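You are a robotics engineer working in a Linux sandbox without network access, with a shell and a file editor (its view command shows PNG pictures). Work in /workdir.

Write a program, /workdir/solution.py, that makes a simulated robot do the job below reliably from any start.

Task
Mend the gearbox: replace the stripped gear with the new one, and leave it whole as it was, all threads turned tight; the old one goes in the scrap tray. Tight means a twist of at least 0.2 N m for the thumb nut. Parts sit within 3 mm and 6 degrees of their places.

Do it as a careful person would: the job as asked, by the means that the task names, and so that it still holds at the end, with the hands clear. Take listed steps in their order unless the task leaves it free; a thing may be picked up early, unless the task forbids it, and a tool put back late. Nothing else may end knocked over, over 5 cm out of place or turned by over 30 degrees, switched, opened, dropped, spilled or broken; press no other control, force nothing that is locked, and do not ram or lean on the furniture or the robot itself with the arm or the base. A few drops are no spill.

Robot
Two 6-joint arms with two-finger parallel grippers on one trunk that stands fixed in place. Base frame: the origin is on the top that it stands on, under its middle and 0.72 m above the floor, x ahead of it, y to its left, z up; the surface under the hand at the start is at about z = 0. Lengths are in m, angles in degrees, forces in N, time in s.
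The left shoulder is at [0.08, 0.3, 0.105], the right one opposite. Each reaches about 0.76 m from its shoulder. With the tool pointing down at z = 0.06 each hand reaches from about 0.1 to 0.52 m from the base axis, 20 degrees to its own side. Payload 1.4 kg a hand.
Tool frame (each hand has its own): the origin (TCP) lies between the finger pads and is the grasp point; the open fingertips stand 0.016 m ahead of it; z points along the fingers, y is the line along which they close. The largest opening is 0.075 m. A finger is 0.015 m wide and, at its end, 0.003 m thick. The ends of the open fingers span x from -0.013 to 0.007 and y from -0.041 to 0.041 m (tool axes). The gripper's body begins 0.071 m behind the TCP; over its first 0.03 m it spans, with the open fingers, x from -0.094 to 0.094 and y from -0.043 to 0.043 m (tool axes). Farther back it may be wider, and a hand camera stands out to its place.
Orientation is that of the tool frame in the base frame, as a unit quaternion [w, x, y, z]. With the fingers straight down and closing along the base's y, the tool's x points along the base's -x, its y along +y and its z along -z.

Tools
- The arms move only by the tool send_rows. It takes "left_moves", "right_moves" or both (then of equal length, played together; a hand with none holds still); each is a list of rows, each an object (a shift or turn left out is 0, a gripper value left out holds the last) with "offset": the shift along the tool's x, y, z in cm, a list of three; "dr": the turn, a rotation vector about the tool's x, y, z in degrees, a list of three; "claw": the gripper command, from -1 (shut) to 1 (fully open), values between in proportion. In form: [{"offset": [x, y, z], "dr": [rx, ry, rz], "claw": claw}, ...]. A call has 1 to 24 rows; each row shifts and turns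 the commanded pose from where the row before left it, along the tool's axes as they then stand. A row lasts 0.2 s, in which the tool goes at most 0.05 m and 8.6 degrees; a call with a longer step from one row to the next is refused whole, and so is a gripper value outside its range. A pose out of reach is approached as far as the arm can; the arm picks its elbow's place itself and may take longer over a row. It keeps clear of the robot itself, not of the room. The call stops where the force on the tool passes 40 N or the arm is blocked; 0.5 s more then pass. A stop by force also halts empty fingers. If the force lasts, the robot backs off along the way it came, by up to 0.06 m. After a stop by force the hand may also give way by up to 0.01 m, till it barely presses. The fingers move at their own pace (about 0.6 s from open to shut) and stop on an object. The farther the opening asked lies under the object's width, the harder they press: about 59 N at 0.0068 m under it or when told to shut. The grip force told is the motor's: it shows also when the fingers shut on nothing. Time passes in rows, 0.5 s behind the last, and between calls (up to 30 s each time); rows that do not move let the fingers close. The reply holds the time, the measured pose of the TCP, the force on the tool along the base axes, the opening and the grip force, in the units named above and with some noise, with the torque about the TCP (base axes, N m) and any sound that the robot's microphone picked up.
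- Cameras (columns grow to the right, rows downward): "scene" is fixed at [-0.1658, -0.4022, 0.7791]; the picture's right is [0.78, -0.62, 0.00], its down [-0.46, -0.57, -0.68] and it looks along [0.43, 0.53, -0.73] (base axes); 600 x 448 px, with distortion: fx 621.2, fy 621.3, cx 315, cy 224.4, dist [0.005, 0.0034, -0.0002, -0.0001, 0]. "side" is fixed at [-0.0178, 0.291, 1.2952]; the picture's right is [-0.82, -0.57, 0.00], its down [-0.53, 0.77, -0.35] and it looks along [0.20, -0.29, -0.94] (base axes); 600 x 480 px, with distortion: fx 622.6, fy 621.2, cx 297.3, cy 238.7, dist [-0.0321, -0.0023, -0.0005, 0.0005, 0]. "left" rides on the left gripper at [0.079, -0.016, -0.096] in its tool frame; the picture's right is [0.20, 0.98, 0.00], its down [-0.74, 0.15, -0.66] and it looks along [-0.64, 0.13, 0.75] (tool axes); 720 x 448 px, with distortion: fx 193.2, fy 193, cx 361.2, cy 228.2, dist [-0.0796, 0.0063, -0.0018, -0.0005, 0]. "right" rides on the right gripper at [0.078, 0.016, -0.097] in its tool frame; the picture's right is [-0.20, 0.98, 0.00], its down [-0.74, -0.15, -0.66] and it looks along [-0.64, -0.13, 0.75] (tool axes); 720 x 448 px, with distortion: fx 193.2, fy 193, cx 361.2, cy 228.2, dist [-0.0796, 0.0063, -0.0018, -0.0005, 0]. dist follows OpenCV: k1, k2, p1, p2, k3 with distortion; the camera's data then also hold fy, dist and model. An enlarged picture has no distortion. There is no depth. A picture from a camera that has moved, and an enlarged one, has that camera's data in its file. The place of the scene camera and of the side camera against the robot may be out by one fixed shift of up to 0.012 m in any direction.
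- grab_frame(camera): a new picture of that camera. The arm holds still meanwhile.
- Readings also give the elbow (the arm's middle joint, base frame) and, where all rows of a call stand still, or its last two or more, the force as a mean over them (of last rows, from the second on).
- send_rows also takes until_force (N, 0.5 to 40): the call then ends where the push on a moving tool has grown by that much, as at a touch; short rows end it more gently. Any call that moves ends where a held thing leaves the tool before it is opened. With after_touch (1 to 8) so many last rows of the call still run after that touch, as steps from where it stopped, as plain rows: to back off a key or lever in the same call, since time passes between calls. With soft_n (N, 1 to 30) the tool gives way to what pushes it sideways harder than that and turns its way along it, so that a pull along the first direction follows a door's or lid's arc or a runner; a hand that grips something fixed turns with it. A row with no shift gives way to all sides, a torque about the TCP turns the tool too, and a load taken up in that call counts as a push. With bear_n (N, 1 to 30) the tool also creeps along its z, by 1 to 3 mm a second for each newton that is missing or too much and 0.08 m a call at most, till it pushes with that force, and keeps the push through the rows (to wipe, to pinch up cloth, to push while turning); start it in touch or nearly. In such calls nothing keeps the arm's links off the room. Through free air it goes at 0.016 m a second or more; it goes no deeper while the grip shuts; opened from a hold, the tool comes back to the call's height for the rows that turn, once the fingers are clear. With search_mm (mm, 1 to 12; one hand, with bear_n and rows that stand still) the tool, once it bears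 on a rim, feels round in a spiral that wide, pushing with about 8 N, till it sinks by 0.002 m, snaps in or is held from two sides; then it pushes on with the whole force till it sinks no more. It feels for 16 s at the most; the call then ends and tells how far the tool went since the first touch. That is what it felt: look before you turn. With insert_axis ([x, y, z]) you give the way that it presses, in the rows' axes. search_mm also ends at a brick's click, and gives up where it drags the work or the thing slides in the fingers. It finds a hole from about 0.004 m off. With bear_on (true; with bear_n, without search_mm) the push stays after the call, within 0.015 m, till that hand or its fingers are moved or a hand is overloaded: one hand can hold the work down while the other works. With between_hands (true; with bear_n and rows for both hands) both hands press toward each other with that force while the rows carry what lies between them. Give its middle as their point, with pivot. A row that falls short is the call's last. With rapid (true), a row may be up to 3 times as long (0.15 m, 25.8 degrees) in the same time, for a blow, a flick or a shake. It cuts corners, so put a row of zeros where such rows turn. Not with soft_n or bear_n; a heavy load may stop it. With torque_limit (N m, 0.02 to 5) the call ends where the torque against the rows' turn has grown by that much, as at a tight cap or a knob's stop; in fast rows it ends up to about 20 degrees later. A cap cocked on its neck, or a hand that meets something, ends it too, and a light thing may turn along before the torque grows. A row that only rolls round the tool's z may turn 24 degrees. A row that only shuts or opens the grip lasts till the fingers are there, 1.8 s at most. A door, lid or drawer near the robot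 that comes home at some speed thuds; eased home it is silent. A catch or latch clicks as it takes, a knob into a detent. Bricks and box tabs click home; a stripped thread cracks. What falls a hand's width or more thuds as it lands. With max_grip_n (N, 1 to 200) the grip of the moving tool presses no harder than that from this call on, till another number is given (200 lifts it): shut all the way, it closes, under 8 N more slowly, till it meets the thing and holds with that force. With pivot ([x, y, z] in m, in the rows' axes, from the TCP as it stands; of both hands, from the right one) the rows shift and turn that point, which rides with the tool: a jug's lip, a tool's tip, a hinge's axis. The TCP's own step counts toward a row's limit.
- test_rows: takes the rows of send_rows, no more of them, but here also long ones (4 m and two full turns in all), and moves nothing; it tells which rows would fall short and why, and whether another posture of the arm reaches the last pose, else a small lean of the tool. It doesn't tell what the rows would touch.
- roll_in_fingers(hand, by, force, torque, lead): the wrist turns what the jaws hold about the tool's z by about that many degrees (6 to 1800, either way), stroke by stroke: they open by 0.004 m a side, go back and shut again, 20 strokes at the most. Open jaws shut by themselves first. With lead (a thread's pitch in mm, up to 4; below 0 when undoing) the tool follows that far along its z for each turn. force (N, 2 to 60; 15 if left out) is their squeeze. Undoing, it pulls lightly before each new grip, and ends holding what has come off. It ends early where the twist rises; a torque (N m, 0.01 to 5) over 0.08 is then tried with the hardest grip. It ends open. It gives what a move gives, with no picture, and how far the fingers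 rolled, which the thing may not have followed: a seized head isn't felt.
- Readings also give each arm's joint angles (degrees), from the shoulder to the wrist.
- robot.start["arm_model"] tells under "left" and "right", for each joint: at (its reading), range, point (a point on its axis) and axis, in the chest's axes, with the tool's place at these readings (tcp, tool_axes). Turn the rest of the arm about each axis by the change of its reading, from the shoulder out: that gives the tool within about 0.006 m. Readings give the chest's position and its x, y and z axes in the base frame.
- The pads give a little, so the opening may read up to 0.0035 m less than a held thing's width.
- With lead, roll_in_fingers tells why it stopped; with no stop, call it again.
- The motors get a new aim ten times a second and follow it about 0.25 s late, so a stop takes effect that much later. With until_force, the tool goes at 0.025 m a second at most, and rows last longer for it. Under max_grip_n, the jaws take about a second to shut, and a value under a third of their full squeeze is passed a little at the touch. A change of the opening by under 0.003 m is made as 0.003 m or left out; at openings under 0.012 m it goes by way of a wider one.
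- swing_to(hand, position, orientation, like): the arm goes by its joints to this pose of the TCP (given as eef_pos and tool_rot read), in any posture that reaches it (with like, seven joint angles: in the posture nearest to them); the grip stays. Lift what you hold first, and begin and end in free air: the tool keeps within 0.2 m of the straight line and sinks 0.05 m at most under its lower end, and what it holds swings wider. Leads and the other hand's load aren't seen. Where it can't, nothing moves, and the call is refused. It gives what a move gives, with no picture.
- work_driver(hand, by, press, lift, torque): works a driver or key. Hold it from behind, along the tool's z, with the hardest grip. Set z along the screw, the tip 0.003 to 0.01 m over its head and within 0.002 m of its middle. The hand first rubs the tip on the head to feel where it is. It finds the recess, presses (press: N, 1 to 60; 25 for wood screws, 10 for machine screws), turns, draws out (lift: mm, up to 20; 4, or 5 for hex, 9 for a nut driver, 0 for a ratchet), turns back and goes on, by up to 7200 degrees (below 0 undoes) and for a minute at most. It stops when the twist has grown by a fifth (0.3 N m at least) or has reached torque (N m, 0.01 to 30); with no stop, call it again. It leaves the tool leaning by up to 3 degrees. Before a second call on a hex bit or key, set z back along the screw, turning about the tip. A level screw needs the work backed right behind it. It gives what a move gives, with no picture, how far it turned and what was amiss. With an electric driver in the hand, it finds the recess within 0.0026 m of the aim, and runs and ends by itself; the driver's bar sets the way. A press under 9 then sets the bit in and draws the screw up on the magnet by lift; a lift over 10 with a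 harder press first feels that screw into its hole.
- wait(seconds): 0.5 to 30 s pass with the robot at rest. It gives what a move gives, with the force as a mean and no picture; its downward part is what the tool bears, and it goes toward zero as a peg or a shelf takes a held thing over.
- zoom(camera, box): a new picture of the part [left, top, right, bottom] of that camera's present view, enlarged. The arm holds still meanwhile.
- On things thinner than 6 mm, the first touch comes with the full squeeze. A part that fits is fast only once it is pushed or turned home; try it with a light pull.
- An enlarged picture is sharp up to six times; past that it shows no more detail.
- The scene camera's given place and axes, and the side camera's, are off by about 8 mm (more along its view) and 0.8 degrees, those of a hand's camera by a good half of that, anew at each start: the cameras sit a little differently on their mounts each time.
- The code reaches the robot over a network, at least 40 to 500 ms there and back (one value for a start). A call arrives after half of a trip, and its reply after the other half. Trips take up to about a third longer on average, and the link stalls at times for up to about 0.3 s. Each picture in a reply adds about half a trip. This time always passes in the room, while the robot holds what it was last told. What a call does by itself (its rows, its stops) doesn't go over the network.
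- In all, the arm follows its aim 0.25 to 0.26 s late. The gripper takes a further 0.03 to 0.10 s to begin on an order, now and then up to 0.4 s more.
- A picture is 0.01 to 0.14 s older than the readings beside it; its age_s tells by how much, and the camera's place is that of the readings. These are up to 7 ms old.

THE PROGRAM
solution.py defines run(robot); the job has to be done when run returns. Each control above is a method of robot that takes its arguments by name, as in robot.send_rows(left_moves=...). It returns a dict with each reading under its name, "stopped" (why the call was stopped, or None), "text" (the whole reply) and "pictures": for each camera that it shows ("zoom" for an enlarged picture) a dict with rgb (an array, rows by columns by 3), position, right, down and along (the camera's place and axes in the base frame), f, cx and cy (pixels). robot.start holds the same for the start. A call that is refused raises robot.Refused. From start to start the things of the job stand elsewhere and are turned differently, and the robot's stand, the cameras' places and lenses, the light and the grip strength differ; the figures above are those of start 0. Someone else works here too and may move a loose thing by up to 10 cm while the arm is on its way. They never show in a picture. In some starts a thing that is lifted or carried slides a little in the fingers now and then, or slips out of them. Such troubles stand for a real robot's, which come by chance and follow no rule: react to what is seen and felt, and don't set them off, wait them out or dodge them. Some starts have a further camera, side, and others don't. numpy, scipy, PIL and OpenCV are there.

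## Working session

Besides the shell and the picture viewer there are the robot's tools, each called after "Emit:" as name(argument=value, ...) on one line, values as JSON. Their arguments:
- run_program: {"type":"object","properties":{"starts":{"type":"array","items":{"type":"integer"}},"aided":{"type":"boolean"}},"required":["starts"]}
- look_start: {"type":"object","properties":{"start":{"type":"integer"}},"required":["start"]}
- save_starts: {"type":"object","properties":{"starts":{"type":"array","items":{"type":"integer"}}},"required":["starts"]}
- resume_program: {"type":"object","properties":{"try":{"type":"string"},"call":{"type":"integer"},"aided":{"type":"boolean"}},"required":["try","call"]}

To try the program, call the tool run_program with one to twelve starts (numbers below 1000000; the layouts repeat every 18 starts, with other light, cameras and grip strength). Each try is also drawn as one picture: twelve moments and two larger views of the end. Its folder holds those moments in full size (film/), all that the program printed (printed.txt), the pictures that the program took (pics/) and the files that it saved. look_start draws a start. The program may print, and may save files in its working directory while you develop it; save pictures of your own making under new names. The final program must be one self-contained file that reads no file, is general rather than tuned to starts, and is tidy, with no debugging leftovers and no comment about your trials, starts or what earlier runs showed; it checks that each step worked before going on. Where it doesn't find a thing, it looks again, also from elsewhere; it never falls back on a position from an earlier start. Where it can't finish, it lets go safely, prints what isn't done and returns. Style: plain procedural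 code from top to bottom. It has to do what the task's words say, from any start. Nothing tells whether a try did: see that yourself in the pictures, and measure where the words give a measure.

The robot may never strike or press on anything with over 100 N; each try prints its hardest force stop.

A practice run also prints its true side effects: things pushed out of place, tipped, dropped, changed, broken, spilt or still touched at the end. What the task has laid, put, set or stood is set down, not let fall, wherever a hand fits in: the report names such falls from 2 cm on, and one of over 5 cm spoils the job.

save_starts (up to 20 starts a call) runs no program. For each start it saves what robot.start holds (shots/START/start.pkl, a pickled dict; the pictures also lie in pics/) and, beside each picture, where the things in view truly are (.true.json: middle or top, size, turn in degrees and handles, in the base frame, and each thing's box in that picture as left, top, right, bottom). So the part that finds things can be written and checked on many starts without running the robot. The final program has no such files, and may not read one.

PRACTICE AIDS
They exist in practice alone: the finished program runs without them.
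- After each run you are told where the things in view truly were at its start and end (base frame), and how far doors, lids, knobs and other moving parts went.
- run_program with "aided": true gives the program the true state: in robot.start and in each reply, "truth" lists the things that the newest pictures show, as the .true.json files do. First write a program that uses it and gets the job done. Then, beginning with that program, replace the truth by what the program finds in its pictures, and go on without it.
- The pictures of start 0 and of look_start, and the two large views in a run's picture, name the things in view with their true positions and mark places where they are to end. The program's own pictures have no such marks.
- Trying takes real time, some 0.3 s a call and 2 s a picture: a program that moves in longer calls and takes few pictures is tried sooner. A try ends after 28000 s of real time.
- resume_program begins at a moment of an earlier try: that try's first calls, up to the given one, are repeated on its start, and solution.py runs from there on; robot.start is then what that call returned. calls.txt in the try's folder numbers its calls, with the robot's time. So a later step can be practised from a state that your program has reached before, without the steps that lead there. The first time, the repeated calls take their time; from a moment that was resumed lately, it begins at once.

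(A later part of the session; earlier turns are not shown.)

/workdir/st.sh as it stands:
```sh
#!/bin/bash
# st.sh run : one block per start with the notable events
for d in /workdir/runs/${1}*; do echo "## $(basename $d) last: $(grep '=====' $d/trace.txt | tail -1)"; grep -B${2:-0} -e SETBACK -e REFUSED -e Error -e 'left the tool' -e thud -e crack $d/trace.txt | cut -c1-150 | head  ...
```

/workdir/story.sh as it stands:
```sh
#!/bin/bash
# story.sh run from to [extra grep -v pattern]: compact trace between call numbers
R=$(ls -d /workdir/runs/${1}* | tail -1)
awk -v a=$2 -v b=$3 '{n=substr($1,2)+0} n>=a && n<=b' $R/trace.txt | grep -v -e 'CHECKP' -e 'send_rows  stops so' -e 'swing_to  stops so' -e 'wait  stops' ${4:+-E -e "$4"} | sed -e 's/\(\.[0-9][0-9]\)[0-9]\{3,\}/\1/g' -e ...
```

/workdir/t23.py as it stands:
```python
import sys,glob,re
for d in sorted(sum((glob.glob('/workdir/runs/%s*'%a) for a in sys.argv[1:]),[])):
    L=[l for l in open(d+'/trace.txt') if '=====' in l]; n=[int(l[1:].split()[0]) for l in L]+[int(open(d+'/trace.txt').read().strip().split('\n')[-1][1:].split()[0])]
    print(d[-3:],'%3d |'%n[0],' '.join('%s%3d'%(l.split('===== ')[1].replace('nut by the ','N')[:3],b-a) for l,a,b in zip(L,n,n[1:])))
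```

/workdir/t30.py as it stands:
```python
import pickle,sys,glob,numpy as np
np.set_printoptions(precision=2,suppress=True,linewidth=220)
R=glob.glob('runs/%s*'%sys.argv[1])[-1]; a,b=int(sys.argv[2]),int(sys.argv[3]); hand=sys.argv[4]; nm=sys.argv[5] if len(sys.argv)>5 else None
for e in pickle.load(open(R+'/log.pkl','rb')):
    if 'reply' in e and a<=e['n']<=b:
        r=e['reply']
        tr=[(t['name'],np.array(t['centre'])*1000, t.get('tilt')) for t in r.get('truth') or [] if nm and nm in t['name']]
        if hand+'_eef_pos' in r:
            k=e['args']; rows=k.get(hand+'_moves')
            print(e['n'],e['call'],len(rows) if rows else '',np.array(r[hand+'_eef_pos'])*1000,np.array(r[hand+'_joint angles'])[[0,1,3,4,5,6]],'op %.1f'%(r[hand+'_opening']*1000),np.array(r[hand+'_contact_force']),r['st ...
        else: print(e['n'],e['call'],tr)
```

Emit:
run_program(starts=[265,272,273,274,275,276,277,278], aided=true)

```text
start 265: the program ran to its end; ended at 1748 s after 1177 calls; force stops 0; side effects: none; picture: runs/050_start265/film.png
truly, at the start (base frame, m): gearbox base middle [0.266, 0.033, 0.038], turned -121.0 degrees; output gear middle [0.234, -0.019, 0.054], turned -121.0 degrees; gear middle [0.22, -0.217, 0.016], turned 25.0 degrees; blue gear middle [0.279, 0.054, 0.04], turned -121.0 degrees; pillar middle [0.324, 0.128, 0.035], turned -121.0 degrees; pillar middle [0.207, -0.063, 0.035], turned -121.0 degrees; gearbox cover middle [0.266, 0.033, 0.063], turned -121.0 degrees; thumb nut middle [0.324, 0.128, 0.07], turned -121.0 degrees; thumb nut middle [0.207, -0.063, 0.07], turned -121.0 degrees; winch motor middle [0.301, 0.09, 0.082], turned -121.0 degrees; spool middle [0.234, -0.019, 0.088], turned -121.0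 degrees; stripped gear middle [0.256, 0.018, 0.03], turned -121.0 degrees; scrap tray top [0.274, 0.31, 0.004], turned -87.0 degrees; scrap tray middle [0.274, 0.31, 0.015], turned -87.0 degrees; leaflet middle [0.498, -0.153, 0.133], turned -91.0 degrees
truly, at the end (base frame, m): gearbox base middle [0.269, 0.035, 0.038], turned -123.0 degrees; output gear middle [0.237, -0.016, 0.054], turned -123.0 degrees; gear middle [0.26, 0.02, 0.03], turned -97.0 degrees; blue gear middle [0.282, 0.056, 0.04], turned -123.0 degrees; spacer middle [0.26, 0.02, 0.05], turned -122.0 degrees; pillar middle [0.208, -0.059, 0.035], turned -123.0 degrees; gearbox cover middle [0.269, 0.035, 0.063], turned -123.0 degrees; thumb nut middle [0.33, 0.129, 0.07], turned -28.0 degrees; thumb nut middle [0.208, -0.059, 0.07], turned 115.0 degrees; winch motor middle [0.305, 0.091, 0.082], turned -124.0 degrees; spool middle [0.237, -0.016, 0.088], turned -124.0 degrees; stripped gear middle [0.273, 0.314, 0.02], turned 125.0 degrees; scrap tray top [0.274, 0.31, 0.004], turned -87.0 degrees; scrap tray middle [0.274, 0.31, 0.015], turned -87.0 degrees; leaflet middle [0.498, -0.153, 0.133], turned -91.0 degrees
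The gearbox is mended, and the stripped gear lies in the scrap tray.

start 272: the program ran to its end; ended at 1763 s after 1002 calls; force stops 0; side effects: none; picture: runs/050_start272/film.png
truly, at the start (base frame, m): gearbox base middle [0.183, 0.05, 0.038], turned -92.0 degrees; output gear middle [0.181, -0.01, 0.054], turned -92.0 degrees; gear middle [0.385, -0.149, 0.016], turned -153.0 degrees; blue gear middle [0.184, 0.075, 0.04], turned -92.0 degrees; pillar middle [0.188, 0.162, 0.035], turned -92.0 degrees; gearbox cover middle [0.183, 0.05, 0.063], turned -92.0 degrees; shaft collar middle [0.181, -0.01, 0.068], turned -92.0 degrees; thumb nut middle [0.188, 0.162, 0.07], turned -92.0 degrees; thumb nut middle [0.179, -0.062, 0.07], turned -92.0 degrees; winch motor middle [0.186, 0.117, 0.082], turned -92.0 degrees; spool middle [0.181, -0.01, 0.088], turned -92.0 degrees; stripped gear middle [0.182, 0.033, 0.03], turned -92.0 degrees; scrap tray top [0.379, 0.045, 0.004], turned -138.0 degrees; scrap tray middle [0.379, 0.045, 0.015], turned -138.0 degrees; leaflet middle [0.6, -0.103, 0.133], turned -95.0 degrees
truly, at the end (base frame, m): gearbox base middle [0.184, 0.052, 0.038], turned -93.0 degrees; output gear middle [0.181, -0.008, 0.054], turned -93.0 degrees; spacer middle [0.185, 0.076, 0.019], turned -93.0 degrees; gear middle [0.184, 0.034, 0.03], turned 113.0 degrees; blue gear middle [0.185, 0.077, 0.04], turned -93.0 degrees; spacer middle [0.183, 0.034, 0.05], turned -94.0 degrees; pillar middle [0.189, 0.164, 0.035], turned -93.0 degrees; gearbox cover middle [0.184, 0.051, 0.063], turned -93.0 degrees; shaft collar middle [0.181, -0.008, 0.068], turned -93.0 degrees; thumb nut middle [0.19, 0.164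, 0.07], turned 0.0 degrees; thumb nut middle [0.179, -0.06, 0.07], turned -96.0 degrees; winch motor middle [0.188, 0.118, 0.082], turned -92.0 degrees; spool middle [0.181, -0.008, 0.088], turned -93.0 degrees; stripped gear middle [0.376, 0.046, 0.02], turned 93.0 degrees; scrap tray top [0.379, 0.045, 0.004], turned -138.0 degrees; scrap tray middle [0.379, 0.045, 0.015], turned -138.0 degrees
The gearbox is mended, and the stripped gear lies in the scrap tray.

start 273: the program ran to its end; ended at 1483 s after 936 calls; force stops 0; side effects: none; picture: runs/050_start273/film.png
truly, at the start (base frame, m): gearbox base middle [0.248, -0.05, 0.038], turned -108.0 degrees; output gear middle [0.229, -0.108, 0.054], turned -108.0 degrees; gear middle [0.331, -0.246, 0.016], turned 177.0 degrees; blue gear middle [0.256, -0.027, 0.04], turned -108.0 degrees; pillar middle [0.284, 0.056, 0.035], turned -108.0 degrees; gearbox cover middle [0.248, -0.05, 0.063], turned -108.0 degrees; thumb nut middle [0.284, 0.056, 0.07], turned -108.0 degrees; thumb nut middle [0.213, -0.157, 0.07], turned -108.0 degrees; winch motor middle [0.27, 0.013, 0.082], turned -108.0 degrees; spool middle [0.229, -0.108, 0.088], turned -108.0 degrees; stripped gear middle [0.243, -0.067, 0.03], turned -108.0 degrees; scrap tray top [0.324, 0.26, 0.004], turned -87.0 degrees; scrap tray middle [0.324, 0.26, 0.015], turned -87.0 degrees; leaflet middle [0.574, -0.05, 0.133], turned -86.0 degrees
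truly, at the end (base frame, m): gearbox base middle [0.248, -0.05, 0.038], turned -110.0 degrees; output gear middle [0.228, -0.106, 0.054], turned -109.0 degrees; gear middle [0.242, -0.067, 0.03], turned 69.0 degrees; blue gear middle [0.256, -0.027, 0.04], turned -110.0 degrees; spacer middle [0.242, -0.067, 0.05], turned -111.0 degrees; pillar middle [0.285, 0.056, 0.035], turned -110.0 degrees; pillar middle [0.21, -0.155, 0.035], turned -110.0 degrees; gearbox cover middle [0.248, -0.05, 0.063], turned -110.0 degrees; thumb nut middle [0.285, 0.056, 0.07], turned -90.0 degrees; thumb nut middle [0.21, -0.155, 0.07], turned -87.0 degrees; winch motor middle [0.27, 0.013, 0.082], turned -109.0 degrees; spool middle [0.228, -0.106, 0.088], turned -109.0 degrees; stripped gear middle [0.327, 0.262, 0.02], turned 117.0 degrees; scrap tray top [0.324, 0.26, 0.004], turned -87.0 degrees; scrap tray middle [0.324, 0.26, 0.015], turned -87.0 degrees
The gearbox is mended, and the stripped gear lies in the scrap tray.

start 274: the program ran to its end; ended at 1384 s after 937 calls; force stops 0; side effects: none; picture: runs/050_start274/film.png
truly, at the start (base frame, m): gearbox base middle [0.316, -0.17, 0.038], turned -76.0 degrees; output gear middle [0.331, -0.228, 0.054], turned -76.0 degrees; gear middle [0.176, -0.063, 0.016], turned 59.0 degrees; blue gear middle [0.31, -0.146, 0.04], turned -76.0 degrees; pillar middle [0.289, -0.061, 0.035], turned -76.0 degrees; pillar middle [0.344, -0.279, 0.035], turned -76.0 degrees; gearbox cover middle [0.316, -0.17, 0.063], turned -76.0 degrees; shaft collar middle [0.331, -0.228, 0.068], turned -76.0 degrees; thumb nut middle [0.289, -0.061, 0.07], turned -76.0 degrees; thumb nut middle [0.344,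 -0.279, 0.07], turned -76.0 degrees; winch motor middle [0.3, -0.105, 0.082], turned -76.0 degrees; spool middle [0.331, -0.228, 0.088], turned -76.0 degrees; stripped gear middle [0.321, -0.187, 0.03], turned -76.0 degrees; scrap tray top [0.324, 0.16, 0.004], turned -87.0 degrees; scrap tray middle [0.324, 0.16, 0.015], turned -87.0 degrees; leaflet middle [0.515, -0.109, 0.133], turned -93.0 degrees
truly, at the end (base frame, m): gearbox base middle [0.314, -0.172, 0.038], turned -75.0 degrees; output gear middle [0.33, -0.229, 0.054], turned -74.0 degrees; gear middle [0.318, -0.189, 0.03], turned -16.0 degrees; blue gear middle [0.307, -0.148, 0.04], turned -75.0 degrees; pillar middle [0.284, -0.064, 0.035], turned -75.0 degrees; pillar middle [0.343, -0.28, 0.035], turned -75.0 degrees; gearbox cover middle [0.314, -0.172, 0.063], turned -75.0 degrees; shaft collar middle [0.329, -0.229, 0.068], turned -66.0 degrees; thumb nut middle [0.285, -0.064, 0.07], turned -24.0 degrees; thumb nut middle [0.343, -0.28, 0.07], turned -49.0 degrees; winch motor middle [0.297, -0.107, 0.082], turned -75.0 degrees; spool middle [0.33, -0.229, 0.088], turned -75.0 degrees; stripped gear middle [0.321, 0.167, 0.02], turned 62.0 degrees; scrap tray top [0.324, 0.16, 0.004], turned -87.0 degrees; scrap tray middle [0.324, 0.16, 0.015], turned -87.0 degrees; leaflet middle [0.515, -0.109, 0.133], turned -93.0 degrees
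The gearbox is mended, and the stripped gear lies in the scrap tray.

start 275: the program ran to its end; ended at 2022 s after 1564 calls; force stops 0; side effects: none; picture: runs/050_start275/film.png
truly, at the start (base frame, m): gearbox base middle [0.211, 0.024, 0.038], turned -143.0 degrees; output gear middle [0.162, -0.012, 0.054], turned -143.0 degrees; gear middle [0.255, -0.28, 0.016], turned -46.0 degrees; blue gear middle [0.23, 0.038, 0.04], turned -143.0 degrees; pillar middle [0.3, 0.091, 0.035], turned -143.0 degrees; pillar middle [0.121, -0.043, 0.035], turned -143.0 degrees; gearbox cover middle [0.211, 0.024, 0.063], turned -143.0 degrees; thumb nut middle [0.3, 0.091, 0.07], turned -143.0 degrees; thumb nut middle [0.121, -0.043, 0.07], turned -143.0 degrees; winch motor middle [0.264, 0.064, 0.082], turned -143.0 degrees; spool middle [0.162, -0.012, 0.088], turned -143.0 degrees; stripped gear middle [0.196, 0.013, 0.03], turned -143.0 degrees; scrap tray top [0.274, 0.31, 0.004], turned -87.0 degrees; scrap tray middle [0.274, 0.31, 0.015], turned -87.0 degrees; leaflet middle [0.467, 0.009, 0.133], turned -86.0 degrees
truly, at the end (base frame, m): gearbox base middle [0.21, 0.026, 0.038], turned -145.0 degrees; output gear middle [0.16, -0.008, 0.054], turned -141.0 degrees; gear middle [0.195, 0.016, 0.03], turned 169.0 degrees; blue gear middle [0.23, 0.04, 0.04], turned -146.0 degrees; pillar middle [0.301, 0.09, 0.035], turned -145.0 degrees; pillar middle [0.118, -0.038, 0.035], turned -145.0 degrees; gearbox cover middle [0.209, 0.026, 0.063], turned -145.0 degrees; thumb nut middle [0.302, 0.09, 0.07], turned -175.0 degrees; thumb nut middle [0.118, -0.038, 0.07], turned 116.0 degrees; winch motor middle [0.264, 0.064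, 0.082], turned -146.0 degrees; spool middle [0.16, -0.008, 0.088], turned 38.0 degrees; stripped gear middle [0.27, 0.31, 0.02], turned 121.0 degrees; scrap tray top [0.274, 0.31, 0.004], turned -87.0 degrees; scrap tray middle [0.274, 0.31, 0.015], turned -87.0 degrees
The gearbox is mended, and the stripped gear lies in the scrap tray.

start 276: the program ran to its end; ended at 1520 s after 953 calls; force stops 0; side effects: none; picture: runs/050_start276/film.png
truly, at the start (base frame, m): gearbox base middle [0.203, -0.041, 0.038], turned -80.0 degrees; output gear middle [0.213, -0.1, 0.054], turned -80.0 degrees; gear middle [0.258, -0.254, 0.016], turned -114.0 degrees; blue gear middle [0.198, -0.017, 0.04], turned -80.0 degrees; pillar middle [0.183, 0.07, 0.035], turned -80.0 degrees; gearbox cover middle [0.203, -0.041, 0.063], turned -80.0 degrees; thumb nut middle [0.183, 0.07, 0.07], turned -80.0 degrees; thumb nut middle [0.222, -0.151, 0.07], turned -80.0 degrees; winch motor middle [0.191, 0.025, 0.082], turned -80.0 degrees; spool middle [0.213, -0.1, 0.088], turned -80.0 degrees; stripped gear middle [0.206, -0.058, 0.03], turned -80.0 degrees; scrap tray top [0.324, 0.26, 0.004], turned -87.0 degrees; scrap tray middle [0.324, 0.26, 0.015], turned -87.0 degrees; leaflet middle [0.547, 0.022, 0.133], turned -89.0 degrees
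truly, at the end (base frame, m): gearbox base middle [0.199, -0.039, 0.038], turned -78.0 degrees; output gear middle [0.212, -0.098, 0.054], turned -79.0 degrees; gear middle [0.202, -0.057, 0.03], turned 172.0 degrees; blue gear middle [0.194, -0.016, 0.04], turned -77.0 degrees; spacer middle [0.203, -0.057, 0.05], turned -77.0 degrees; pillar middle [0.223, -0.149, 0.035], turned -78.0 degrees; gearbox cover middle [0.199, -0.04, 0.063], turned -78.0 degrees; thumb nut middle [0.175, 0.07, 0.07], turned -165.0 degrees; thumb nut middle [0.223, -0.149, 0.07], turned -125.0 degrees; winch motor middle [0.185, 0.025, 0.082], turned -77.0 degrees; spool middle [0.212, -0.098, 0.088], turned -79.0 degrees; stripped gear middle [0.325, 0.259, 0.02], turned 115.0 degrees; scrap tray top [0.324, 0.26, 0.004], turned -87.0 degrees; scrap tray middle [0.324, 0.26, 0.015], turned -87.0 degrees
The gearbox is mended, and the stripped gear lies in the scrap tray.

start 277: the program ran to its end; ended at 1537 s after 1026 calls; force stops 0; side effects: none; picture: runs/050_start277/film.png
truly, at the start (base frame, m): gearbox base middle [0.235, 0.003, 0.038], turned -119.0 degrees; output gear middle [0.205, -0.05, 0.054], turned -119.0 degrees; gear middle [0.239, -0.266, 0.016], turned -180.0 degrees; blue gear middle [0.247, 0.024, 0.04], turned -119.0 degrees; pillar middle [0.289, 0.101, 0.035], turned -119.0 degrees; pillar middle [0.18, -0.095, 0.035], turned -119.0 degrees; gearbox cover middle [0.235, 0.003, 0.063], turned -119.0 degrees; shaft collar middle [0.205, -0.05, 0.068], turned -119.0 degrees; thumb nut middle [0.289, 0.101, 0.07], turned -119.0 degrees; thumb nut middle [0.18, -0.095, 0.07], turned -119.0 degrees; winch motor middle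 [0.267, 0.061, 0.082], turned -119.0 degrees; spool middle [0.205, -0.05, 0.088], turned -119.0 degrees; stripped gear middle [0.226, -0.013, 0.03], turned -119.0 degrees; scrap tray top [0.324, 0.26, 0.004], turned -87.0 degrees; scrap tray middle [0.324, 0.26, 0.015], turned -87.0 degrees; leaflet middle [0.554, -0.106, 0.133], turned -81.0 degrees
truly, at the end (base frame, m): gearbox base middle [0.232, 0.005, 0.038], turned -120.0 degrees; output gear middle [0.202, -0.048, 0.054], turned -120.0 degrees; gear middle [0.223, -0.01, 0.03], turned 62.0 degrees; blue gear middle [0.245, 0.026, 0.04], turned 48.0 degrees; spacer middle [0.223, -0.011, 0.05], turned -109.0 degrees; pillar middle [0.176, -0.092, 0.035], turned -120.0 degrees; gearbox cover middle [0.232, 0.004, 0.063], turned -120.0 degrees; shaft collar middle [0.202, -0.047, 0.068], turned -120.0 degrees; thumb nut middle [0.288, 0.101, 0.07], turned 91.0 degrees; thumb nut middle [0.176, -0.092, 0.07], turned -68.0 degrees; winch motor middle [0.266, 0.062, 0.082], turned -120.0 degrees; spool middle [0.202, -0.048, 0.088], turned -119.0 degrees; stripped gear middle [0.321, 0.26, 0.02], turned 123.0 degrees; scrap tray top [0.324, 0.26, 0.004], turned -87.0 degrees; scrap tray middle [0.324, 0.26, 0.015], turned -87.0 degrees
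The gearbox is mended, and the stripped gear lies in the scrap tray.

start 278: the program ran to its end; ended at 1755 s after 1210 calls; force stops 0; side effects: none; picture: runs/050_start278/film.png
truly, at the start (base frame, m): gearbox base middle [0.362, 0.04, 0.038], turned -134.0 degrees; output gear middle [0.32, -0.003, 0.054], turned -134.0 degrees; spacer middle [0.379, 0.057, 0.019], turned -134.0 degrees; gear middle [0.188, -0.177, 0.016], turned -138.0 degrees; blue gear middle [0.379, 0.057, 0.04], turned -134.0 degrees; pillar middle [0.44, 0.12, 0.035], turned -134.0 degrees; pillar middle [0.284, -0.041, 0.035], turned -134.0 degrees; gearbox cover middle [0.362, 0.04, 0.063], turned -134.0 degrees; shaft collar middle [0.32, -0.003, 0.068], turned -134.0 degrees; thumb nut middle [0.44, 0.12, 0.07], turned -134.0 degrees; thumb nut middle [0.284, -0.041, 0.07], turned -134.0 degrees; winch motor middle [0.409, 0.088, 0.082], turned -134.0 degrees; spool middle [0.32, -0.003, 0.088], turned -134.0 degrees; stripped gear middle [0.35, 0.027, 0.03], turned -134.0 degrees; scrap tray top [0.249, 0.306, 0.004], turned 4.0 degrees; scrap tray middle [0.249, 0.306, 0.015], turned 4.0 degrees
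truly, at the end (base frame, m): gearbox base middle [0.364, 0.041, 0.038], turned -133.0 degrees; output gear middle [0.323, -0.003, 0.054], turned -134.0 degrees; gear middle [0.352, 0.028, 0.03], turned 172.0 degrees; blue gear middle [0.381, 0.059, 0.04], turned -145.0 degrees; spacer middle [0.352, 0.028, 0.05], turned -133.0 degrees; pillar middle [0.441, 0.122, 0.035], turned -133.0 degrees; pillar middle [0.287, -0.041, 0.035], turned -133.0 degrees; gearbox cover middle [0.364, 0.04, 0.063], turned -133.0 degrees; shaft collar middle [0.323, -0.003, 0.068], turned -134.0 degrees; thumb nut middle [0.441, 0.122, 0.07], turned 9.0 degrees; thumb nut middle [0.287, -0.041, 0.07], turned -167.0 degrees; winch motor middle [0.41, 0.089, 0.082], turned -133.0 degrees; spool middle [0.323, -0.003, 0.088], turned -134.0 degrees; stripped gear middle [0.248, 0.308, 0.02], turned 6.0 degrees; scrap tray top [0.249, 0.306, 0.004], turned 4.0 degrees; scrap tray middle [0.249, 0.306, 0.015], turned 4.0 degrees
The gearbox is mended, and the stripped gear lies in the scrap tray.
```

```bash
cd /workdir; ./st.sh 050 0 12 | cut -c1-150 | grep -v -e '^--' -e 'send_rows'; python3 t23.py 050 2>&1 | tail -12; python3 t22.py 050 | cut -c1-200 | tail -20
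```

```text
## 050_start265 last: [1132 1672s] ===== spool box
[417 667s] SETBACK the cover has left the fingers
[535 821s] SETBACK the new gear is not where it was
## 050_start272 last: [955 1673s] ===== spool box
[217 416s] SETBACK the nut by the motor has left the fingers
## 050_start273 last: [890 1408s] ===== spool box
## 050_start274 last: [896 1330s] ===== spool box
## 050_start275 last: [1498 1918s] ===== spool box
[775 1055s] SETBACK the cover has left the fingers
[833 1122s] SETBACK the nut by the motor has left the fingers
[1508 1939s] SETBACK the spool is not where it was
## 050_start276 last: [908 1454s] ===== spool box
## 050_start277 last: [979 1460s] ===== spool box
[402 650s] SETBACK the blue gear has left the fingers
[615 918s] SETBACK the nut by the motor is not where it was
## 050_start278 last: [1161 1679s] ===== spool box
[534 806s] SETBACK the new gear is not where it was
265  57 | spo 23 mot 26 col 27 Nmo167 Nsp 97 cov 51 spa 23 blu 25 str 31 new 59 blu 32 spa 31 cov 40 Nmo230 Nsp139 col 34 mot 40 spo 43
272  56 | spo 24 mot 25 col 26 Nmo151 Nsp 93 cov 27 spa 22 blu 25 str 29 new 35 blu 39 spa 26 cov 32 Nmo129 Nsp134 col 37 mot 45 spo 45
273  54 | spo 27 mot 28 col 28 Nmo 94 Nsp 97 cov 25 spa 22 blu 29 str 31 new 34 blu 32 spa 29 cov 38 Nmo119 Nsp137 col 30 mot 36 spo 44
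274  54 | spo 24 mot 26 col 22 Nmo104 Nsp 94 cov 25 spa 21 blu 23 str 29 new 36 blu 31 spa 26 cov 33 Nmo133 Nsp144 col 30 mot 41 spo 40
275  57 | spo 23 mot 27 col 30 Nmo248 Nsp169 cov 24 spa 24 blu 27 str 28 new 42 blu 31 spa 30 cov 60 Nmo357 Nsp245 col 30 mot 46 spo 65
276  54 | spo 25 mot 24 col 24 Nmo 96 Nsp 97 cov 25 spa 28 blu 24 str 32 new 38 blu 35 spa 28 cov 38 Nmo124 Nsp139 col 30 mot 47 spo 44
277  54 | spo 27 mot 30 col 29 Nmo 94 Nsp100 cov 25 spa 25 blu 49 str 31 new 44 blu 32 spa 25 cov 43 Nmo142 Nsp143 col 39 mot 47 spo 45
278  56 | spo 23 mot 29 col 29 Nmo196 Nsp 92 cov 26 spa 23 blu 26 str 29 new 57 blu 32 spa 30 cov 36 Nmo261 Nsp145 col 29 mot 42 spo 48
265 motor 0 0 0 0 3 7 10 27 31@0 39@3 40@4
265 spool 3 -4 3 -2 3 6 7 23 18@0 42@2 43@5
272 motor 0 -2 -1 -3 0 10 6@0 7@3 23 31@18 47@20
272 spool 1 0 1 0 3 4 18 19@0 21@3 30@5 48@8
273 motor 1 5 27 25@0 43@3 35@5
273 spool 0 3 0 15 15@0 15@2 27@5 34@8 31@10 44@12 46@15
274 motor -1 0 3 0 9 10 23 31@0 37@2 37@4 59@7
274 spool 0 0 0 3 15 15@0 20@2 25@4 36@5 40@8 49@11
275 motor -1 3 3 19 16@0 32@2 30@5 25@6 34@8 40@10 44@13
275 spool -2 2 8 13 13@0 20@2 20@5 26@7 28@10 36@12 41@14
276 motor 1 0 0 0 1 2 8 32 26@0 35@3 44@5
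276 spool 0 1 0 1 3 21 26@0 21@2 32@5 40@7 38@10
277 motor -1 -5 -3 -1 3 7 23 16@0 32@2 44@5 33@7
277 spool 0 7 13 12@0 10@3 23@5 34@8 25@11 32@13 39@16 49@18
278 motor -11 -6 -4 -3 -6 31 25@0 30@2 33@4 38@6b-1 41@8b-1
278 spool 0 13 11@0 10@3 14@5 19@8 20@11 15@11 26@12 40@14 39@16
```

```bash
cd /workdir; ./story.sh 050_start272 205 222 'fit look_at|lag' | cut -c1-130; python3 t30.py 050_start272 210 222 left nut | cut -c1-200; echo; ./story.sh 050_start275 822 840 'fit look_at|lag' | cut -c1-130;  python3 t30.py 050_start275 826 836 left nut | cut -c1-200
```

```text
[206] pull 0.44 [ 0. 1.7 -8. ]
[211] rise nut by the motor 5.40 0.79
[211] regrip [-2.03 -1.2 -0.11 -0.37 -0.27 -0.08]
[216] pull 5.24 [ 0.7 -0.9 0.1]
[217] send_rows stopped in row 2 (left hand): the held thing left the tool; the commanded pose is now the measured one stopped in 
[217] SETBACK the nut by the motor has left the fingers
[221] travel 37.55 [195.98 148.7 190. ]
210 zoom [('thumb nut', array([188., 164.,  76.]), 0), ('thumb nut', array([179., -60.,  70.]), 0)]
211 zoom [('thumb nut', array([188., 164.,  76.]), 0), ('thumb nut', array([179., -60.,  70.]), 0)]
212 send_rows 1 [183.3 162.6  89.4] [  59.3  -25.1  132.    72.3   88.5 -114.3] op 38.0 [ 0.6 -1.8  1.1] 
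213 send_rows 1 [183.7 160.1  89.1] [  59.2  -25.   132.    71.8   88.2 -114.4] op 26.8 [ 0.9 -0.9  0.2] 
214 send_rows 24 [187.2 161.4  90.2] [ 40.  -10.2 121.8  67.7  88.2  26. ] op 26.5 [ 0.8 -2.1  0.2] 
215 send_rows 14 [186.1 161.7  92.1] [ 33.5 -25.5 132.2  72.4  87.9 116.1] op 26.5 [0.7 0.4 0. ] 
216 send_rows 1 [186.7 162.6  97.3] [ 33.4 -25.6 131.   73.7  88.1 116.2] op 26.5 [ 0.7 -0.9  0.1] 
217 send_rows 2 [185.5 163.4 110.5] [ 33.1 -26.5 128.6  76.6  87.6 116.8] op 0.0 [-0.1 -0.1 -0.6] stopped in row 2 (left hand): the held thing left the tool; the commanded pose is now the measured one
218 send_rows 1 [185.5 163.4 110.4] [ 33.1 -26.5 128.6  76.5  87.7 116.8] op 12.0 [-0.6  0.5  0.2] 
219 swing_to  [185.5 163.4 110.4] [ 33.1 -26.5 128.6  76.5  87.7 116.8] op 12.0 [-0.1 -0.5 -0.8] 
220 send_rows 6 [185.9 161.3 159.8] [ 33.3 -24.7 116.3  87.1  87.4 116.9] op 12.0 [-0.5  1.5 -2. ] 
221 swing_to  [186.6 162.2 159.6] [ 33.  -24.6 116.3  87.2  87.5 116.8] op 12.0 [ 0.4 -0.9 -0.2] 
222 send_rows 19 [199.8 145.3 188.9] [46.8 -5.9 95.  87.2 88.4 -0.6] op 29.9 [-1.4  2.1 -1.4] 

[823] reach nut by the motor 0.0259 [ 0.5 0.08 -71.75 -0. 0.25 0.09]
[825] reach nut by the motor 0.0259 [-1.3 -0.16 -0.23 -0.22 0.19 -0.63]
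[827] reach nut by the motor 0 [-1.62 0.83 -0.3 -0.32 0.17 -0.42]
[831] fit look_in_hand:nut by the motor p831 share 0.69 good 62 [-1.58 0.35 0.33 1.05 -0.28 0.29]
[832] travel 14.21 [301.4 76.3 192.07]
[833] send_rows stopped in row 5 (left hand): the held thing left the tool; the commanded pose is now the measured one stopped in 
[833] SETBACK the nut by the motor has left the fingers
[837] travel 19.80 [278.53 177.08 190. ]
[840] spot nut by the motor p840 0.60 [232. 188.]
[840] spot nut by the motor p840 0.31 [ 148. -156.]
826 send_rows 3 [259.8 196.5  17.9] [ 16.9  -8.  137.1  52.   90.2 109.2] op 45.7 [-0.1  0.5  0.7] 
827 zoom [('thumb nut', array([261., 195.,   7.]), 0), ('thumb nut', array([ 250., -176.,    7.]), 0)]
828 send_rows 1 [259.1 194.7  16.7] [ 17.6  -7.8 137.1  51.8  90.5 109.2] op 45.7 [0.6 1.4 1.9] 
829 send_rows 1 [259.3 194.8  16.4] [ 17.6  -7.7 137.1  51.8  90.4 109.4] op 26.5 [-0.5  1.   1.4] 
830 send_rows 3 [259.4 193.2  39.6] [ 17.9 -10.  133.3  57.7  90.4 109.8] op 26.5 [-0.3 -0.2 -0.3] 
831 zoom [('thumb nut', array([260., 194.,  30.]), 1), ('thumb nut', array([ 250., -176.,    7.]), 0)]
832 swing_to  [259.8 194.   39.7] [ 17.7 -10.  133.3  57.7  90.5 109.6] op 26.5 [ 0.1  0.4 -1.2] 
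833 send_rows 24 [259.4 196.1 149.8] [ 16.7 -17.5 114.   79.6  89.8 108.3] op 0.0 [-1.   0.2 -2.2] stopped in row 5 (left hand): the held thing left the tool; the commanded pose is now the measured on
834 send_rows 1 [259.4 196.  149.6] [ 16.8 -17.4 114.   79.6  89.9 108.3] op 12.0 [-0.1 -0.3  0.2] 
835 swing_to  [259.4 196.  149.6] [ 16.8 -17.4 114.   79.6  89.9 108.3] op 12.0 [0.  0.3 0.1] 
836 send_rows 1 [259.6 196.2 158.1] [ 16.7 -17.2 111.9  81.4  89.9 108.3] op 12.0 [-1.4  0.8 -1.5] 
```

```bash
cd /workdir; for a in "050_start265 414 424" "050_start275 772 782" "049_start268 537 547"; do set -- $a; for h in left right; do python3 t30.py $1 $2 $3 $h cover | grep -e "$h hand" -e cover | cut -c1-130; done | sort -u | head -4; ./story.sh $1 $(($2+2)) $(($3+15)) 'fit |lag|spot|travel|search' | grep -e any -e FOUND | cut -c1-130; done
```

```text
415 zoom [('gearbox cover', array([266.,  33., 107.]), 0)]
417 send_rows 16 [402.7 246.5 138.4] [ 0.6 15.3 84.6 76.2 87.2 71. ] op 0.0 [ 0.2 -0.3 -0.1] stopped in row 11 (left hand): the he
423 zoom [('gearbox cover', array([375., 203.,  16.]), 4)]
424 grab_frame [('gearbox cover', array([375., 203.,  16.]), 4)]
[428] any way cover p428 tilt 5 share 0.57 merit 166 low 4 clear -1 colour 0.72 [364.69 214.46 6.88]
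[428] any way cover p428 tilt 27 share 0.50 merit 93 low -7 clear -0 colour 0.68 [368.81 202.3 1.01]
[428] FOUND cover [364.69 214.46 6.88] 4.59 0.57 165.95
773 zoom [('gearbox cover', array([235., -12., 108.]), 1)]
775 send_rows 4 [201.7  36.4 122.9] [62.4 24.9 74.4 76.1 87.2 29.8] op 0.0 [ 0.  -0.6 -1.3] stopped in row 4 (right hand): the hel
538 zoom [('gearbox cover', array([ 245., -156.,   29.]), 0)]
540 send_rows 12 [ 246.  -158.   116.6] [ 25.3  -7.1 113.5  75.7  88.3  87.6] op 0.0 [-0.7 -1.  -2. ] stopped in row 4 (right hand
546 zoom [('gearbox cover', array([ 246., -156.,    7.]), 0)]
547 grab_frame [('gearbox cover', array([ 246., -156.,    7.]), 0)]
[551] any way cover p551 tilt 0 share 0.72 merit 263 low -2 clear 40 colour 0.67 [ 248.35 -147.33 -1.73]
[551] FOUND cover [ 248.35 -147.33 -1.73] 0.28 0.71 263.32
```

```bash
cd /workdir; cp -r src old/v11
```

```text
(no output)
```

Emit:
run_program(starts=[279,280,281,282,283,284,285,286], aided=true)

```text
start 279: the program ran to its end; ended at 1465 s after 945 calls; force stops 0; side effects: none; picture: runs/051_start279/film.png
truly, at the start (base frame, m): gearbox base middle [0.256, -0.044, 0.038], turned -118.0 degrees; output gear middle [0.228, -0.097, 0.054], turned -118.0 degrees; gear middle [0.427, -0.307, 0.016], turned -48.0 degrees; blue gear middle [0.268, -0.022, 0.04], turned -118.0 degrees; pillar middle [0.309, 0.055, 0.035], turned -118.0 degrees; pillar middle [0.204, -0.143, 0.035], turned -118.0 degrees; gearbox cover middle [0.256, -0.044, 0.063], turned -118.0 degrees; shaft collar middle [0.228, -0.097, 0.068], turned -118.0 degrees; thumb nut middle [0.309, 0.055, 0.07], turned -118.0 degrees; thumb nut middle [0.204, -0.143, 0.07], turned -118.0 degrees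; winch motor middle [0.288, 0.015, 0.082], turned -118.0 degrees; spool middle [0.228, -0.097, 0.088], turned -118.0 degrees; stripped gear middle [0.248, -0.06, 0.03], turned -118.0 degrees; scrap tray top [0.324, 0.26, 0.004], turned -87.0 degrees; scrap tray middle [0.324, 0.26, 0.015], turned -87.0 degrees; leaflet middle [0.538, 0.025, 0.133], turned -93.0 degrees
truly, at the end (base frame, m): gearbox base middle [0.258, -0.044, 0.038], turned -117.0 degrees; output gear middle [0.23, -0.098, 0.054], turned -119.0 degrees; gear middle [0.249, -0.06, 0.03], turned -168.0 degrees; blue gear middle [0.269, -0.023, 0.04], turned -116.0 degrees; spacer middle [0.249, -0.06, 0.05], turned -110.0 degrees; pillar middle [0.206, -0.144, 0.035], turned -117.0 degrees; gearbox cover middle [0.257, -0.045, 0.063], turned -118.0 degrees; shaft collar middle [0.23, -0.098, 0.068], turned -117.0 degrees; thumb nut middle [0.309, 0.055, 0.07], turned -120.0 degrees; thumb nut middle [0.206, -0.144, 0.07], turned -70.0 degrees; winch motor middle [0.288, 0.014, 0.082], turned -117.0 degrees; spool middle [0.23, -0.098, 0.088], turned -119.0 degrees; stripped gear middle [0.322, 0.262, 0.02], turned 116.0 degrees; scrap tray top [0.324, 0.26, 0.004], turned -87.0 degrees; scrap tray middle [0.324, 0.26, 0.015], turned -87.0 degrees
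The gearbox is mended, and the stripped gear lies in the scrap tray.

start 280: the program ran to its end; ended at 1647 s after 953 calls; force stops 0; side effects: none; picture: runs/051_start280/film.png
truly, at the start (base frame, m): gearbox base middle [0.2, -0.009, 0.038], turned -109.0 degrees; output gear middle [0.18, -0.066, 0.054], turned -109.0 degrees; gear middle [0.284, -0.214, 0.016], turned 152.0 degrees; blue gear middle [0.208, 0.014, 0.04], turned -109.0 degrees; pillar middle [0.237, 0.096, 0.035], turned -109.0 degrees; pillar middle [0.163, -0.115, 0.035], turned -109.0 degrees; gearbox cover middle [0.2, -0.009, 0.063], turned -109.0 degrees; thumb nut middle [0.237, 0.096, 0.07], turned -109.0 degrees; thumb nut middle [0.163, -0.115, 0.07], turned -109.0 degrees; winch motor middle [0.222, 0.054, 0.082], turned -109.0 degrees; spool middle [0.18, -0.066, 0.088], turned -109.0 degrees; stripped gear middle [0.194, -0.026, 0.03], turned -109.0 degrees; scrap tray top [0.324, 0.26, 0.004], turned -87.0 degrees; leaflet middle [0.53, -0.197, 0.133], turned -109.0 degrees; scrap tray middle [0.324, 0.26, 0.015], turned -87.0 degrees
truly, at the end (base frame, m): gearbox base middle [0.206, -0.012, 0.038], turned -113.0 degrees; output gear middle [0.182, -0.067, 0.054], turned -113.0 degrees; gear middle [0.199, -0.028, 0.03], turned 41.0 degrees; blue gear middle [0.215, 0.011, 0.04], turned -113.0 degrees; spacer middle [0.199, -0.028, 0.05], turned -113.0 degrees; pillar middle [0.249, 0.092, 0.035], turned -113.0 degrees; gearbox cover middle [0.205, -0.012, 0.063], turned -113.0 degrees; thumb nut middle [0.249, 0.092, 0.07], turned 153.0 degrees; thumb nut middle [0.162, -0.115, 0.07], turned 113.0 degrees; winch motor middle [0.232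, 0.05, 0.082], turned -113.0 degrees; spool middle [0.182, -0.067, 0.088], turned -112.0 degrees; stripped gear middle [0.324, 0.264, 0.02], turned 115.0 degrees; scrap tray top [0.324, 0.26, 0.004], turned -87.0 degrees; scrap tray middle [0.324, 0.26, 0.015], turned -87.0 degrees; leaflet middle [0.53, -0.197, 0.133], turned -109.0 degrees
The gearbox is mended, and the stripped gear lies in the scrap tray.

start 281: the program ran to its end; ended at 1933 s after 1191 calls; force stops 0; side effects: none; picture: runs/051_start281/film.png
truly, at the start (base frame, m): gearbox base middle [0.324, 0.014, 0.038], turned -109.0 degrees; output gear middle [0.304, -0.043, 0.054], turned -109.0 degrees; gear middle [0.347, -0.265, 0.016], turned 147.0 degrees; blue gear middle [0.332, 0.037, 0.04], turned -109.0 degrees; pillar middle [0.36, 0.12, 0.035], turned -109.0 degrees; pillar middle [0.288, -0.092, 0.035], turned -109.0 degrees; gearbox cover middle [0.324, 0.014, 0.063], turned -109.0 degrees; thumb nut middle [0.36, 0.12, 0.07], turned -109.0 degrees; thumb nut middle [0.288, -0.092, 0.07], turned -109.0 degrees; winch motor middle [0.345, 0.077, 0.082], turned -109.0 degrees; spool middle [0.304, -0.043, 0.088], turned -109.0 degrees; stripped gear middle [0.318, -0.003, 0.03], turned -109.0 degrees; scrap tray top [0.324, 0.26, 0.004], turned -87.0 degrees; scrap tray middle [0.324, 0.26, 0.015], turned -87.0 degrees; leaflet middle [0.552, -0.003, 0.133], turned -82.0 degrees
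truly, at the end (base frame, m): gearbox base middle [0.328, 0.015, 0.038], turned -105.0 degrees; output gear middle [0.313, -0.043, 0.054], turned -102.0 degrees; gear middle [0.323, -0.002, 0.03], turned 37.0 degrees; blue gear middle [0.335, 0.039, 0.04], turned -105.0 degrees; pillar middle [0.357, 0.123, 0.035], turned -105.0 degrees; pillar middle [0.299, -0.093, 0.035], turned -105.0 degrees; gearbox cover middle [0.328, 0.015, 0.063], turned -105.0 degrees; thumb nut middle [0.357, 0.123, 0.07], turned 52.0 degrees; thumb nut middle [0.299, -0.093, 0.07], turned 135.0 degrees; winch motor middle [0.346, 0.079, 0.082], turned -105.0 degrees; spool middle [0.313, -0.043, 0.088], turned -102.0 degrees; stripped gear middle [0.322, 0.263, 0.02], turned 90.0 degrees; scrap tray top [0.324, 0.26, 0.004], turned -87.0 degrees; scrap tray middle [0.324, 0.26, 0.015], turned -87.0 degrees
The gearbox is mended, and the stripped gear lies in the scrap tray.

start 282: the program ran to its end; ended at 1570 s after 1010 calls; force stops 0; side effects: none; picture: runs/051_start282/film.png
truly, at the start (base frame, m): gearbox base middle [0.332, -0.098, 0.038], turned -85.0 degrees; output gear middle [0.337, -0.158, 0.054], turned -85.0 degrees; gear middle [0.159, -0.222, 0.016], turned -127.0 degrees; blue gear middle [0.33, -0.073, 0.04], turned -85.0 degrees; pillar middle [0.323, 0.014, 0.035], turned -85.0 degrees; pillar middle [0.342, -0.209, 0.035], turned -85.0 degrees; gearbox cover middle [0.332, -0.098, 0.063], turned -85.0 degrees; thumb nut middle [0.323, 0.014, 0.07], turned -85.0 degrees; thumb nut middle [0.342, -0.209, 0.07], turned -85.0 degrees; winch motor middle [0.327, -0.031, 0.082], turned -85.0 degrees; spool middle [0.337,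 -0.158, 0.088], turned -85.0 degrees; stripped gear middle [0.334, -0.115, 0.03], turned -85.0 degrees; scrap tray top [0.274, 0.21, 0.004], turned -87.0 degrees; scrap tray middle [0.274, 0.21, 0.015], turned -87.0 degrees; leaflet middle [0.535, -0.012, 0.133], turned -97.0 degrees
truly, at the end (base frame, m): gearbox base middle [0.329, -0.098, 0.038], turned -87.0 degrees; output gear middle [0.332, -0.159, 0.054], turned -85.0 degrees; spacer middle [0.327, -0.074, 0.019], turned -88.0 degrees; gear middle [0.33, -0.116, 0.03], turned 144.0 degrees; blue gear middle [0.327, -0.074, 0.04], turned -88.0 degrees; pillar middle [0.322, 0.014, 0.035], turned -87.0 degrees; pillar middle [0.335, -0.21, 0.035], turned -87.0 degrees; gearbox cover middle [0.329, -0.099, 0.063], turned -87.0 degrees; shaft collar middle [0.332, -0.159, 0.068], turned -97.0 degrees; thumb nut middle [0.322, 0.013, 0.07], turned 55.0 degrees; thumb nut middle [0.335, -0.21, 0.07], turned -161.0 degrees; winch motor middle [0.325, -0.032, 0.082], turned -87.0 degrees; spool middle [0.332, -0.159, 0.088], turned -85.0 degrees; stripped gear middle [0.273, 0.216, 0.02], turned 63.0 degrees; scrap tray top [0.274, 0.21, 0.004], turned -87.0 degrees; scrap tray middle [0.274, 0.21, 0.015], turned -87.0 degrees
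The gearbox is mended, and the stripped gear lies in the scrap tray.

start 283: the program ran to its end; ended at 1667 s after 1132 calls; force stops 0; side effects: none; picture: runs/051_start283/film.png
truly, at the start (base frame, m): gearbox base middle [0.266, 0.033, 0.038], turned -121.0 degrees; output gear middle [0.234, -0.019, 0.054], turned -121.0 degrees; gear middle [0.22, -0.217, 0.016], turned 25.0 degrees; blue gear middle [0.279, 0.054, 0.04], turned -121.0 degrees; pillar middle [0.324, 0.128, 0.035], turned -121.0 degrees; pillar middle [0.207, -0.063, 0.035], turned -121.0 degrees; gearbox cover middle [0.266, 0.033, 0.063], turned -121.0 degrees; thumb nut middle [0.324, 0.128, 0.07], turned -121.0 degrees; thumb nut middle [0.207, -0.063, 0.07], turned -121.0 degrees; winch motor middle [0.301, 0.09, 0.082], turned -121.0 degrees; spool middle [0.234, -0.019, 0.088], turned -121.0 degrees; stripped gear middle [0.256, 0.018, 0.03], turned -121.0 degrees; scrap tray top [0.274, 0.31, 0.004], turned -87.0 degrees; scrap tray middle [0.274, 0.31, 0.015], turned -87.0 degrees; leaflet middle [0.498, -0.153, 0.133], turned -91.0 degrees
truly, at the end (base frame, m): gearbox base middle [0.267, 0.036, 0.038], turned -125.0 degrees; output gear middle [0.233, -0.013, 0.054], turned -125.0 degrees; gear middle [0.257, 0.021, 0.03], turned -100.0 degrees; blue gear middle [0.281, 0.055, 0.04], turned -125.0 degrees; spacer middle [0.257, 0.021, 0.05], turned -125.0 degrees; pillar middle [0.332, 0.127, 0.035], turned -125.0 degrees; pillar middle [0.203, -0.056, 0.035], turned -125.0 degrees; gearbox cover middle [0.267, 0.035, 0.063], turned -125.0 degrees; thumb nut middle [0.332, 0.127, 0.07], turned -37.0 degrees; thumb nut middle [0.203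, -0.056, 0.07], turned 116.0 degrees; winch motor middle [0.306, 0.09, 0.082], turned -125.0 degrees; spool middle [0.233, -0.013, 0.088], turned -125.0 degrees; stripped gear middle [0.272, 0.31, 0.02], turned 123.0 degrees; scrap tray top [0.274, 0.31, 0.004], turned -87.0 degrees; scrap tray middle [0.274, 0.31, 0.015], turned -87.0 degrees; leaflet middle [0.498, -0.153, 0.133], turned -91.0 degrees
The gearbox is mended, and the stripped gear lies in the scrap tray.

start 284: the program ran to its end; ended at 1568 s after 1121 calls; force stops 0; side effects: none; picture: runs/051_start284/film.png
truly, at the start (base frame, m): gearbox base middle [0.375, -0.167, 0.038], turned -104.0 degrees; output gear middle [0.36, -0.226, 0.054], turned -104.0 degrees; spacer middle [0.381, -0.143, 0.019], turned -104.0 degrees; gear middle [0.233, -0.08, 0.016], turned 77.0 degrees; blue gear middle [0.381, -0.143, 0.04], turned -104.0 degrees; pillar middle [0.402, -0.059, 0.035], turned -104.0 degrees; pillar middle [0.347, -0.276, 0.035], turned -104.0 degrees; gearbox cover middle [0.375, -0.167, 0.063], turned -104.0 degrees; shaft collar middle [0.36, -0.226, 0.068], turned -104.0 degrees; thumb nut middle [0.402, -0.059, 0.07], turned -104.0 degrees; thumb nut middle [0.347, -0.276, 0.07], turned -104.0 degrees; winch motor middle [0.391, -0.102, 0.082], turned -104.0 degrees; spool middle [0.36, -0.226, 0.088], turned -104.0 degrees; stripped gear middle [0.37, -0.184, 0.03], turned -104.0 degrees; scrap tray top [0.324, 0.26, 0.004], turned -87.0 degrees; scrap tray middle [0.324, 0.26, 0.015], turned -87.0 degrees
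truly, at the end (base frame, m): gearbox base middle [0.379, -0.171, 0.038], turned -106.0 degrees; output gear middle [0.363, -0.229, 0.054], turned -104.0 degrees; gear middle [0.375, -0.188, 0.03], turned -55.0 degrees; blue gear middle [0.386, -0.147, 0.04], turned -106.0 degrees; pillar middle [0.41, -0.063, 0.035], turned -106.0 degrees; pillar middle [0.349, -0.278, 0.035], turned -106.0 degrees; gearbox cover middle [0.38, -0.171, 0.063], turned -106.0 degrees; shaft collar middle [0.363, -0.229, 0.068], turned -106.0 degrees; thumb nut middle [0.41, -0.063, 0.07], turned -132.0 degrees; thumb nut middle [0.349, -0.279, 0.07], turned -136.0 degrees; winch motor middle [0.398, -0.106, 0.082], turned -106.0 degrees; spool middle [0.363, -0.229, 0.088], turned -104.0 degrees; stripped gear middle [0.322, 0.262, 0.02], turned 93.0 degrees; scrap tray top [0.324, 0.26, 0.004], turned -87.0 degrees; scrap tray middle [0.324, 0.26, 0.015], turned -87.0 degrees
The gearbox is mended, and the stripped gear lies in the scrap tray.

start 285: the program ran to its end; ended at 1472 s after 934 calls; force stops 0; side effects: none; picture: runs/051_start285/film.png
truly, at the start (base frame, m): gearbox base middle [0.303, 0.208, 0.038], turned -50.0 degrees; output gear middle [0.342, 0.162, 0.054], turned -50.0 degrees; gear middle [0.297, -0.03, 0.016], turned 21.0 degrees; blue gear middle [0.287, 0.227, 0.04], turned -50.0 degrees; pillar middle [0.23, 0.293, 0.035], turned -50.0 degrees; pillar middle [0.375, 0.123, 0.035], turned -50.0 degrees; gearbox cover middle [0.303, 0.208, 0.063], turned -50.0 degrees; thumb nut middle [0.23, 0.293, 0.07], turned -50.0 degrees; thumb nut middle [0.375, 0.123, 0.07], turned -50.0 degrees; winch motor middle [0.259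, 0.259, 0.082], turned -50.0 degrees; spool middle [0.342, 0.162, 0.088], turned -50.0 degrees; stripped gear middle [0.314, 0.195, 0.03], turned -50.0 degrees; scrap tray top [0.274, 0.56, 0.004], turned -87.0 degrees; leaflet middle [0.556, 0.152, 0.133], turned -94.0 degrees; scrap tray middle [0.274, 0.56, 0.015], turned -87.0 degrees
truly, at the end (base frame, m): gearbox base middle [0.301, 0.207, 0.038], turned -48.0 degrees; output gear middle [0.341, 0.162, 0.054], turned -48.0 degrees; spacer middle [0.284, 0.225, 0.019], turned -48.0 degrees; gear middle [0.313, 0.194, 0.03], turned 37.0 degrees; blue gear middle [0.284, 0.225, 0.04], turned -48.0 degrees; spacer middle [0.312, 0.194, 0.05], turned -45.0 degrees; pillar middle [0.226, 0.29, 0.035], turned -48.0 degrees; pillar middle [0.375, 0.124, 0.035], turned -48.0 degrees; gearbox cover middle [0.301, 0.207, 0.063], turned -48.0 degrees; shaft collar middle [0.34, 0.162, 0.068], turned -49.0 degrees; thumb nut middle [0.226, 0.291, 0.07], turned -153.0 degrees; thumb nut middle [0.375, 0.124, 0.07], turned 48.0 degrees; winch motor middle [0.257, 0.257, 0.082], turned -49.0 degrees; spool middle [0.341, 0.162, 0.088], turned -49.0 degrees; stripped gear middle [0.273, 0.562, 0.02], turned 41.0 degrees; scrap tray top [0.274, 0.56, 0.004], turned -87.0 degrees
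The gearbox is mended, and the stripped gear lies in the scrap tray.

start 286: the program ran to its end; ended at 1445 s after 922 calls; force stops 0; side effects: none; picture: runs/051_start286/film.png
truly, at the start (base frame, m): gearbox base middle [0.259, 0.069, 0.038], turned -55.0 degrees; output gear middle [0.294, 0.02, 0.054], turned -55.0 degrees; gear middle [0.378, -0.297, 0.016], turned -47.0 degrees; blue gear middle [0.245, 0.089, 0.04], turned -55.0 degrees; pillar middle [0.195, 0.161, 0.035], turned -55.0 degrees; pillar middle [0.324, -0.023, 0.035], turned -55.0 degrees; gearbox cover middle [0.259, 0.069, 0.063], turned -55.0 degrees; thumb nut middle [0.195, 0.161, 0.07], turned -55.0 degrees; thumb nut middle [0.324, -0.023, 0.07], turned -55.0 degrees; winch motor middle [0.221, 0.124, 0.082], turned -55.0 degrees; spool middle [0.294, 0.02, 0.088], turned -55.0 degrees; stripped gear middle [0.27, 0.054, 0.03], turned -55.0 degrees; scrap tray top [0.324, 0.36, 0.004], turned -87.0 degrees; scrap tray middle [0.324, 0.36, 0.015], turned -87.0 degrees; leaflet middle [0.548, 0.081, 0.133], turned -93.0 degrees
truly, at the end (base frame, m): gearbox base middle [0.26, 0.071, 0.038], turned -55.0 degrees; output gear middle [0.294, 0.022, 0.054], turned -51.0 degrees; gear middle [0.27, 0.057, 0.03], turned -101.0 degrees; blue gear middle [0.245, 0.091, 0.04], turned -55.0 degrees; spacer middle [0.27, 0.057, 0.05], turned -56.0 degrees; pillar middle [0.195, 0.163, 0.035], turned -55.0 degrees; pillar middle [0.324, -0.021, 0.035], turned -55.0 degrees; gearbox cover middle [0.26, 0.071, 0.063], turned -55.0 degrees; shaft collar middle [0.294, 0.022, 0.068], turned -55.0 degrees; thumb nut middle [0.195, 0.163, 0.07], turned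 -162.0 degrees; thumb nut middle [0.324, -0.021, 0.07], turned -87.0 degrees; winch motor middle [0.222, 0.126, 0.082], turned -56.0 degrees; spool middle [0.294, 0.022, 0.088], turned -51.0 degrees; stripped gear middle [0.325, 0.362, 0.02], turned 144.0 degrees; scrap tray top [0.324, 0.36, 0.004], turned -87.0 degrees; scrap tray middle [0.324, 0.36, 0.015], turned -87.0 degrees
The gearbox is mended, and the stripped gear lies in the scrap tray.
```

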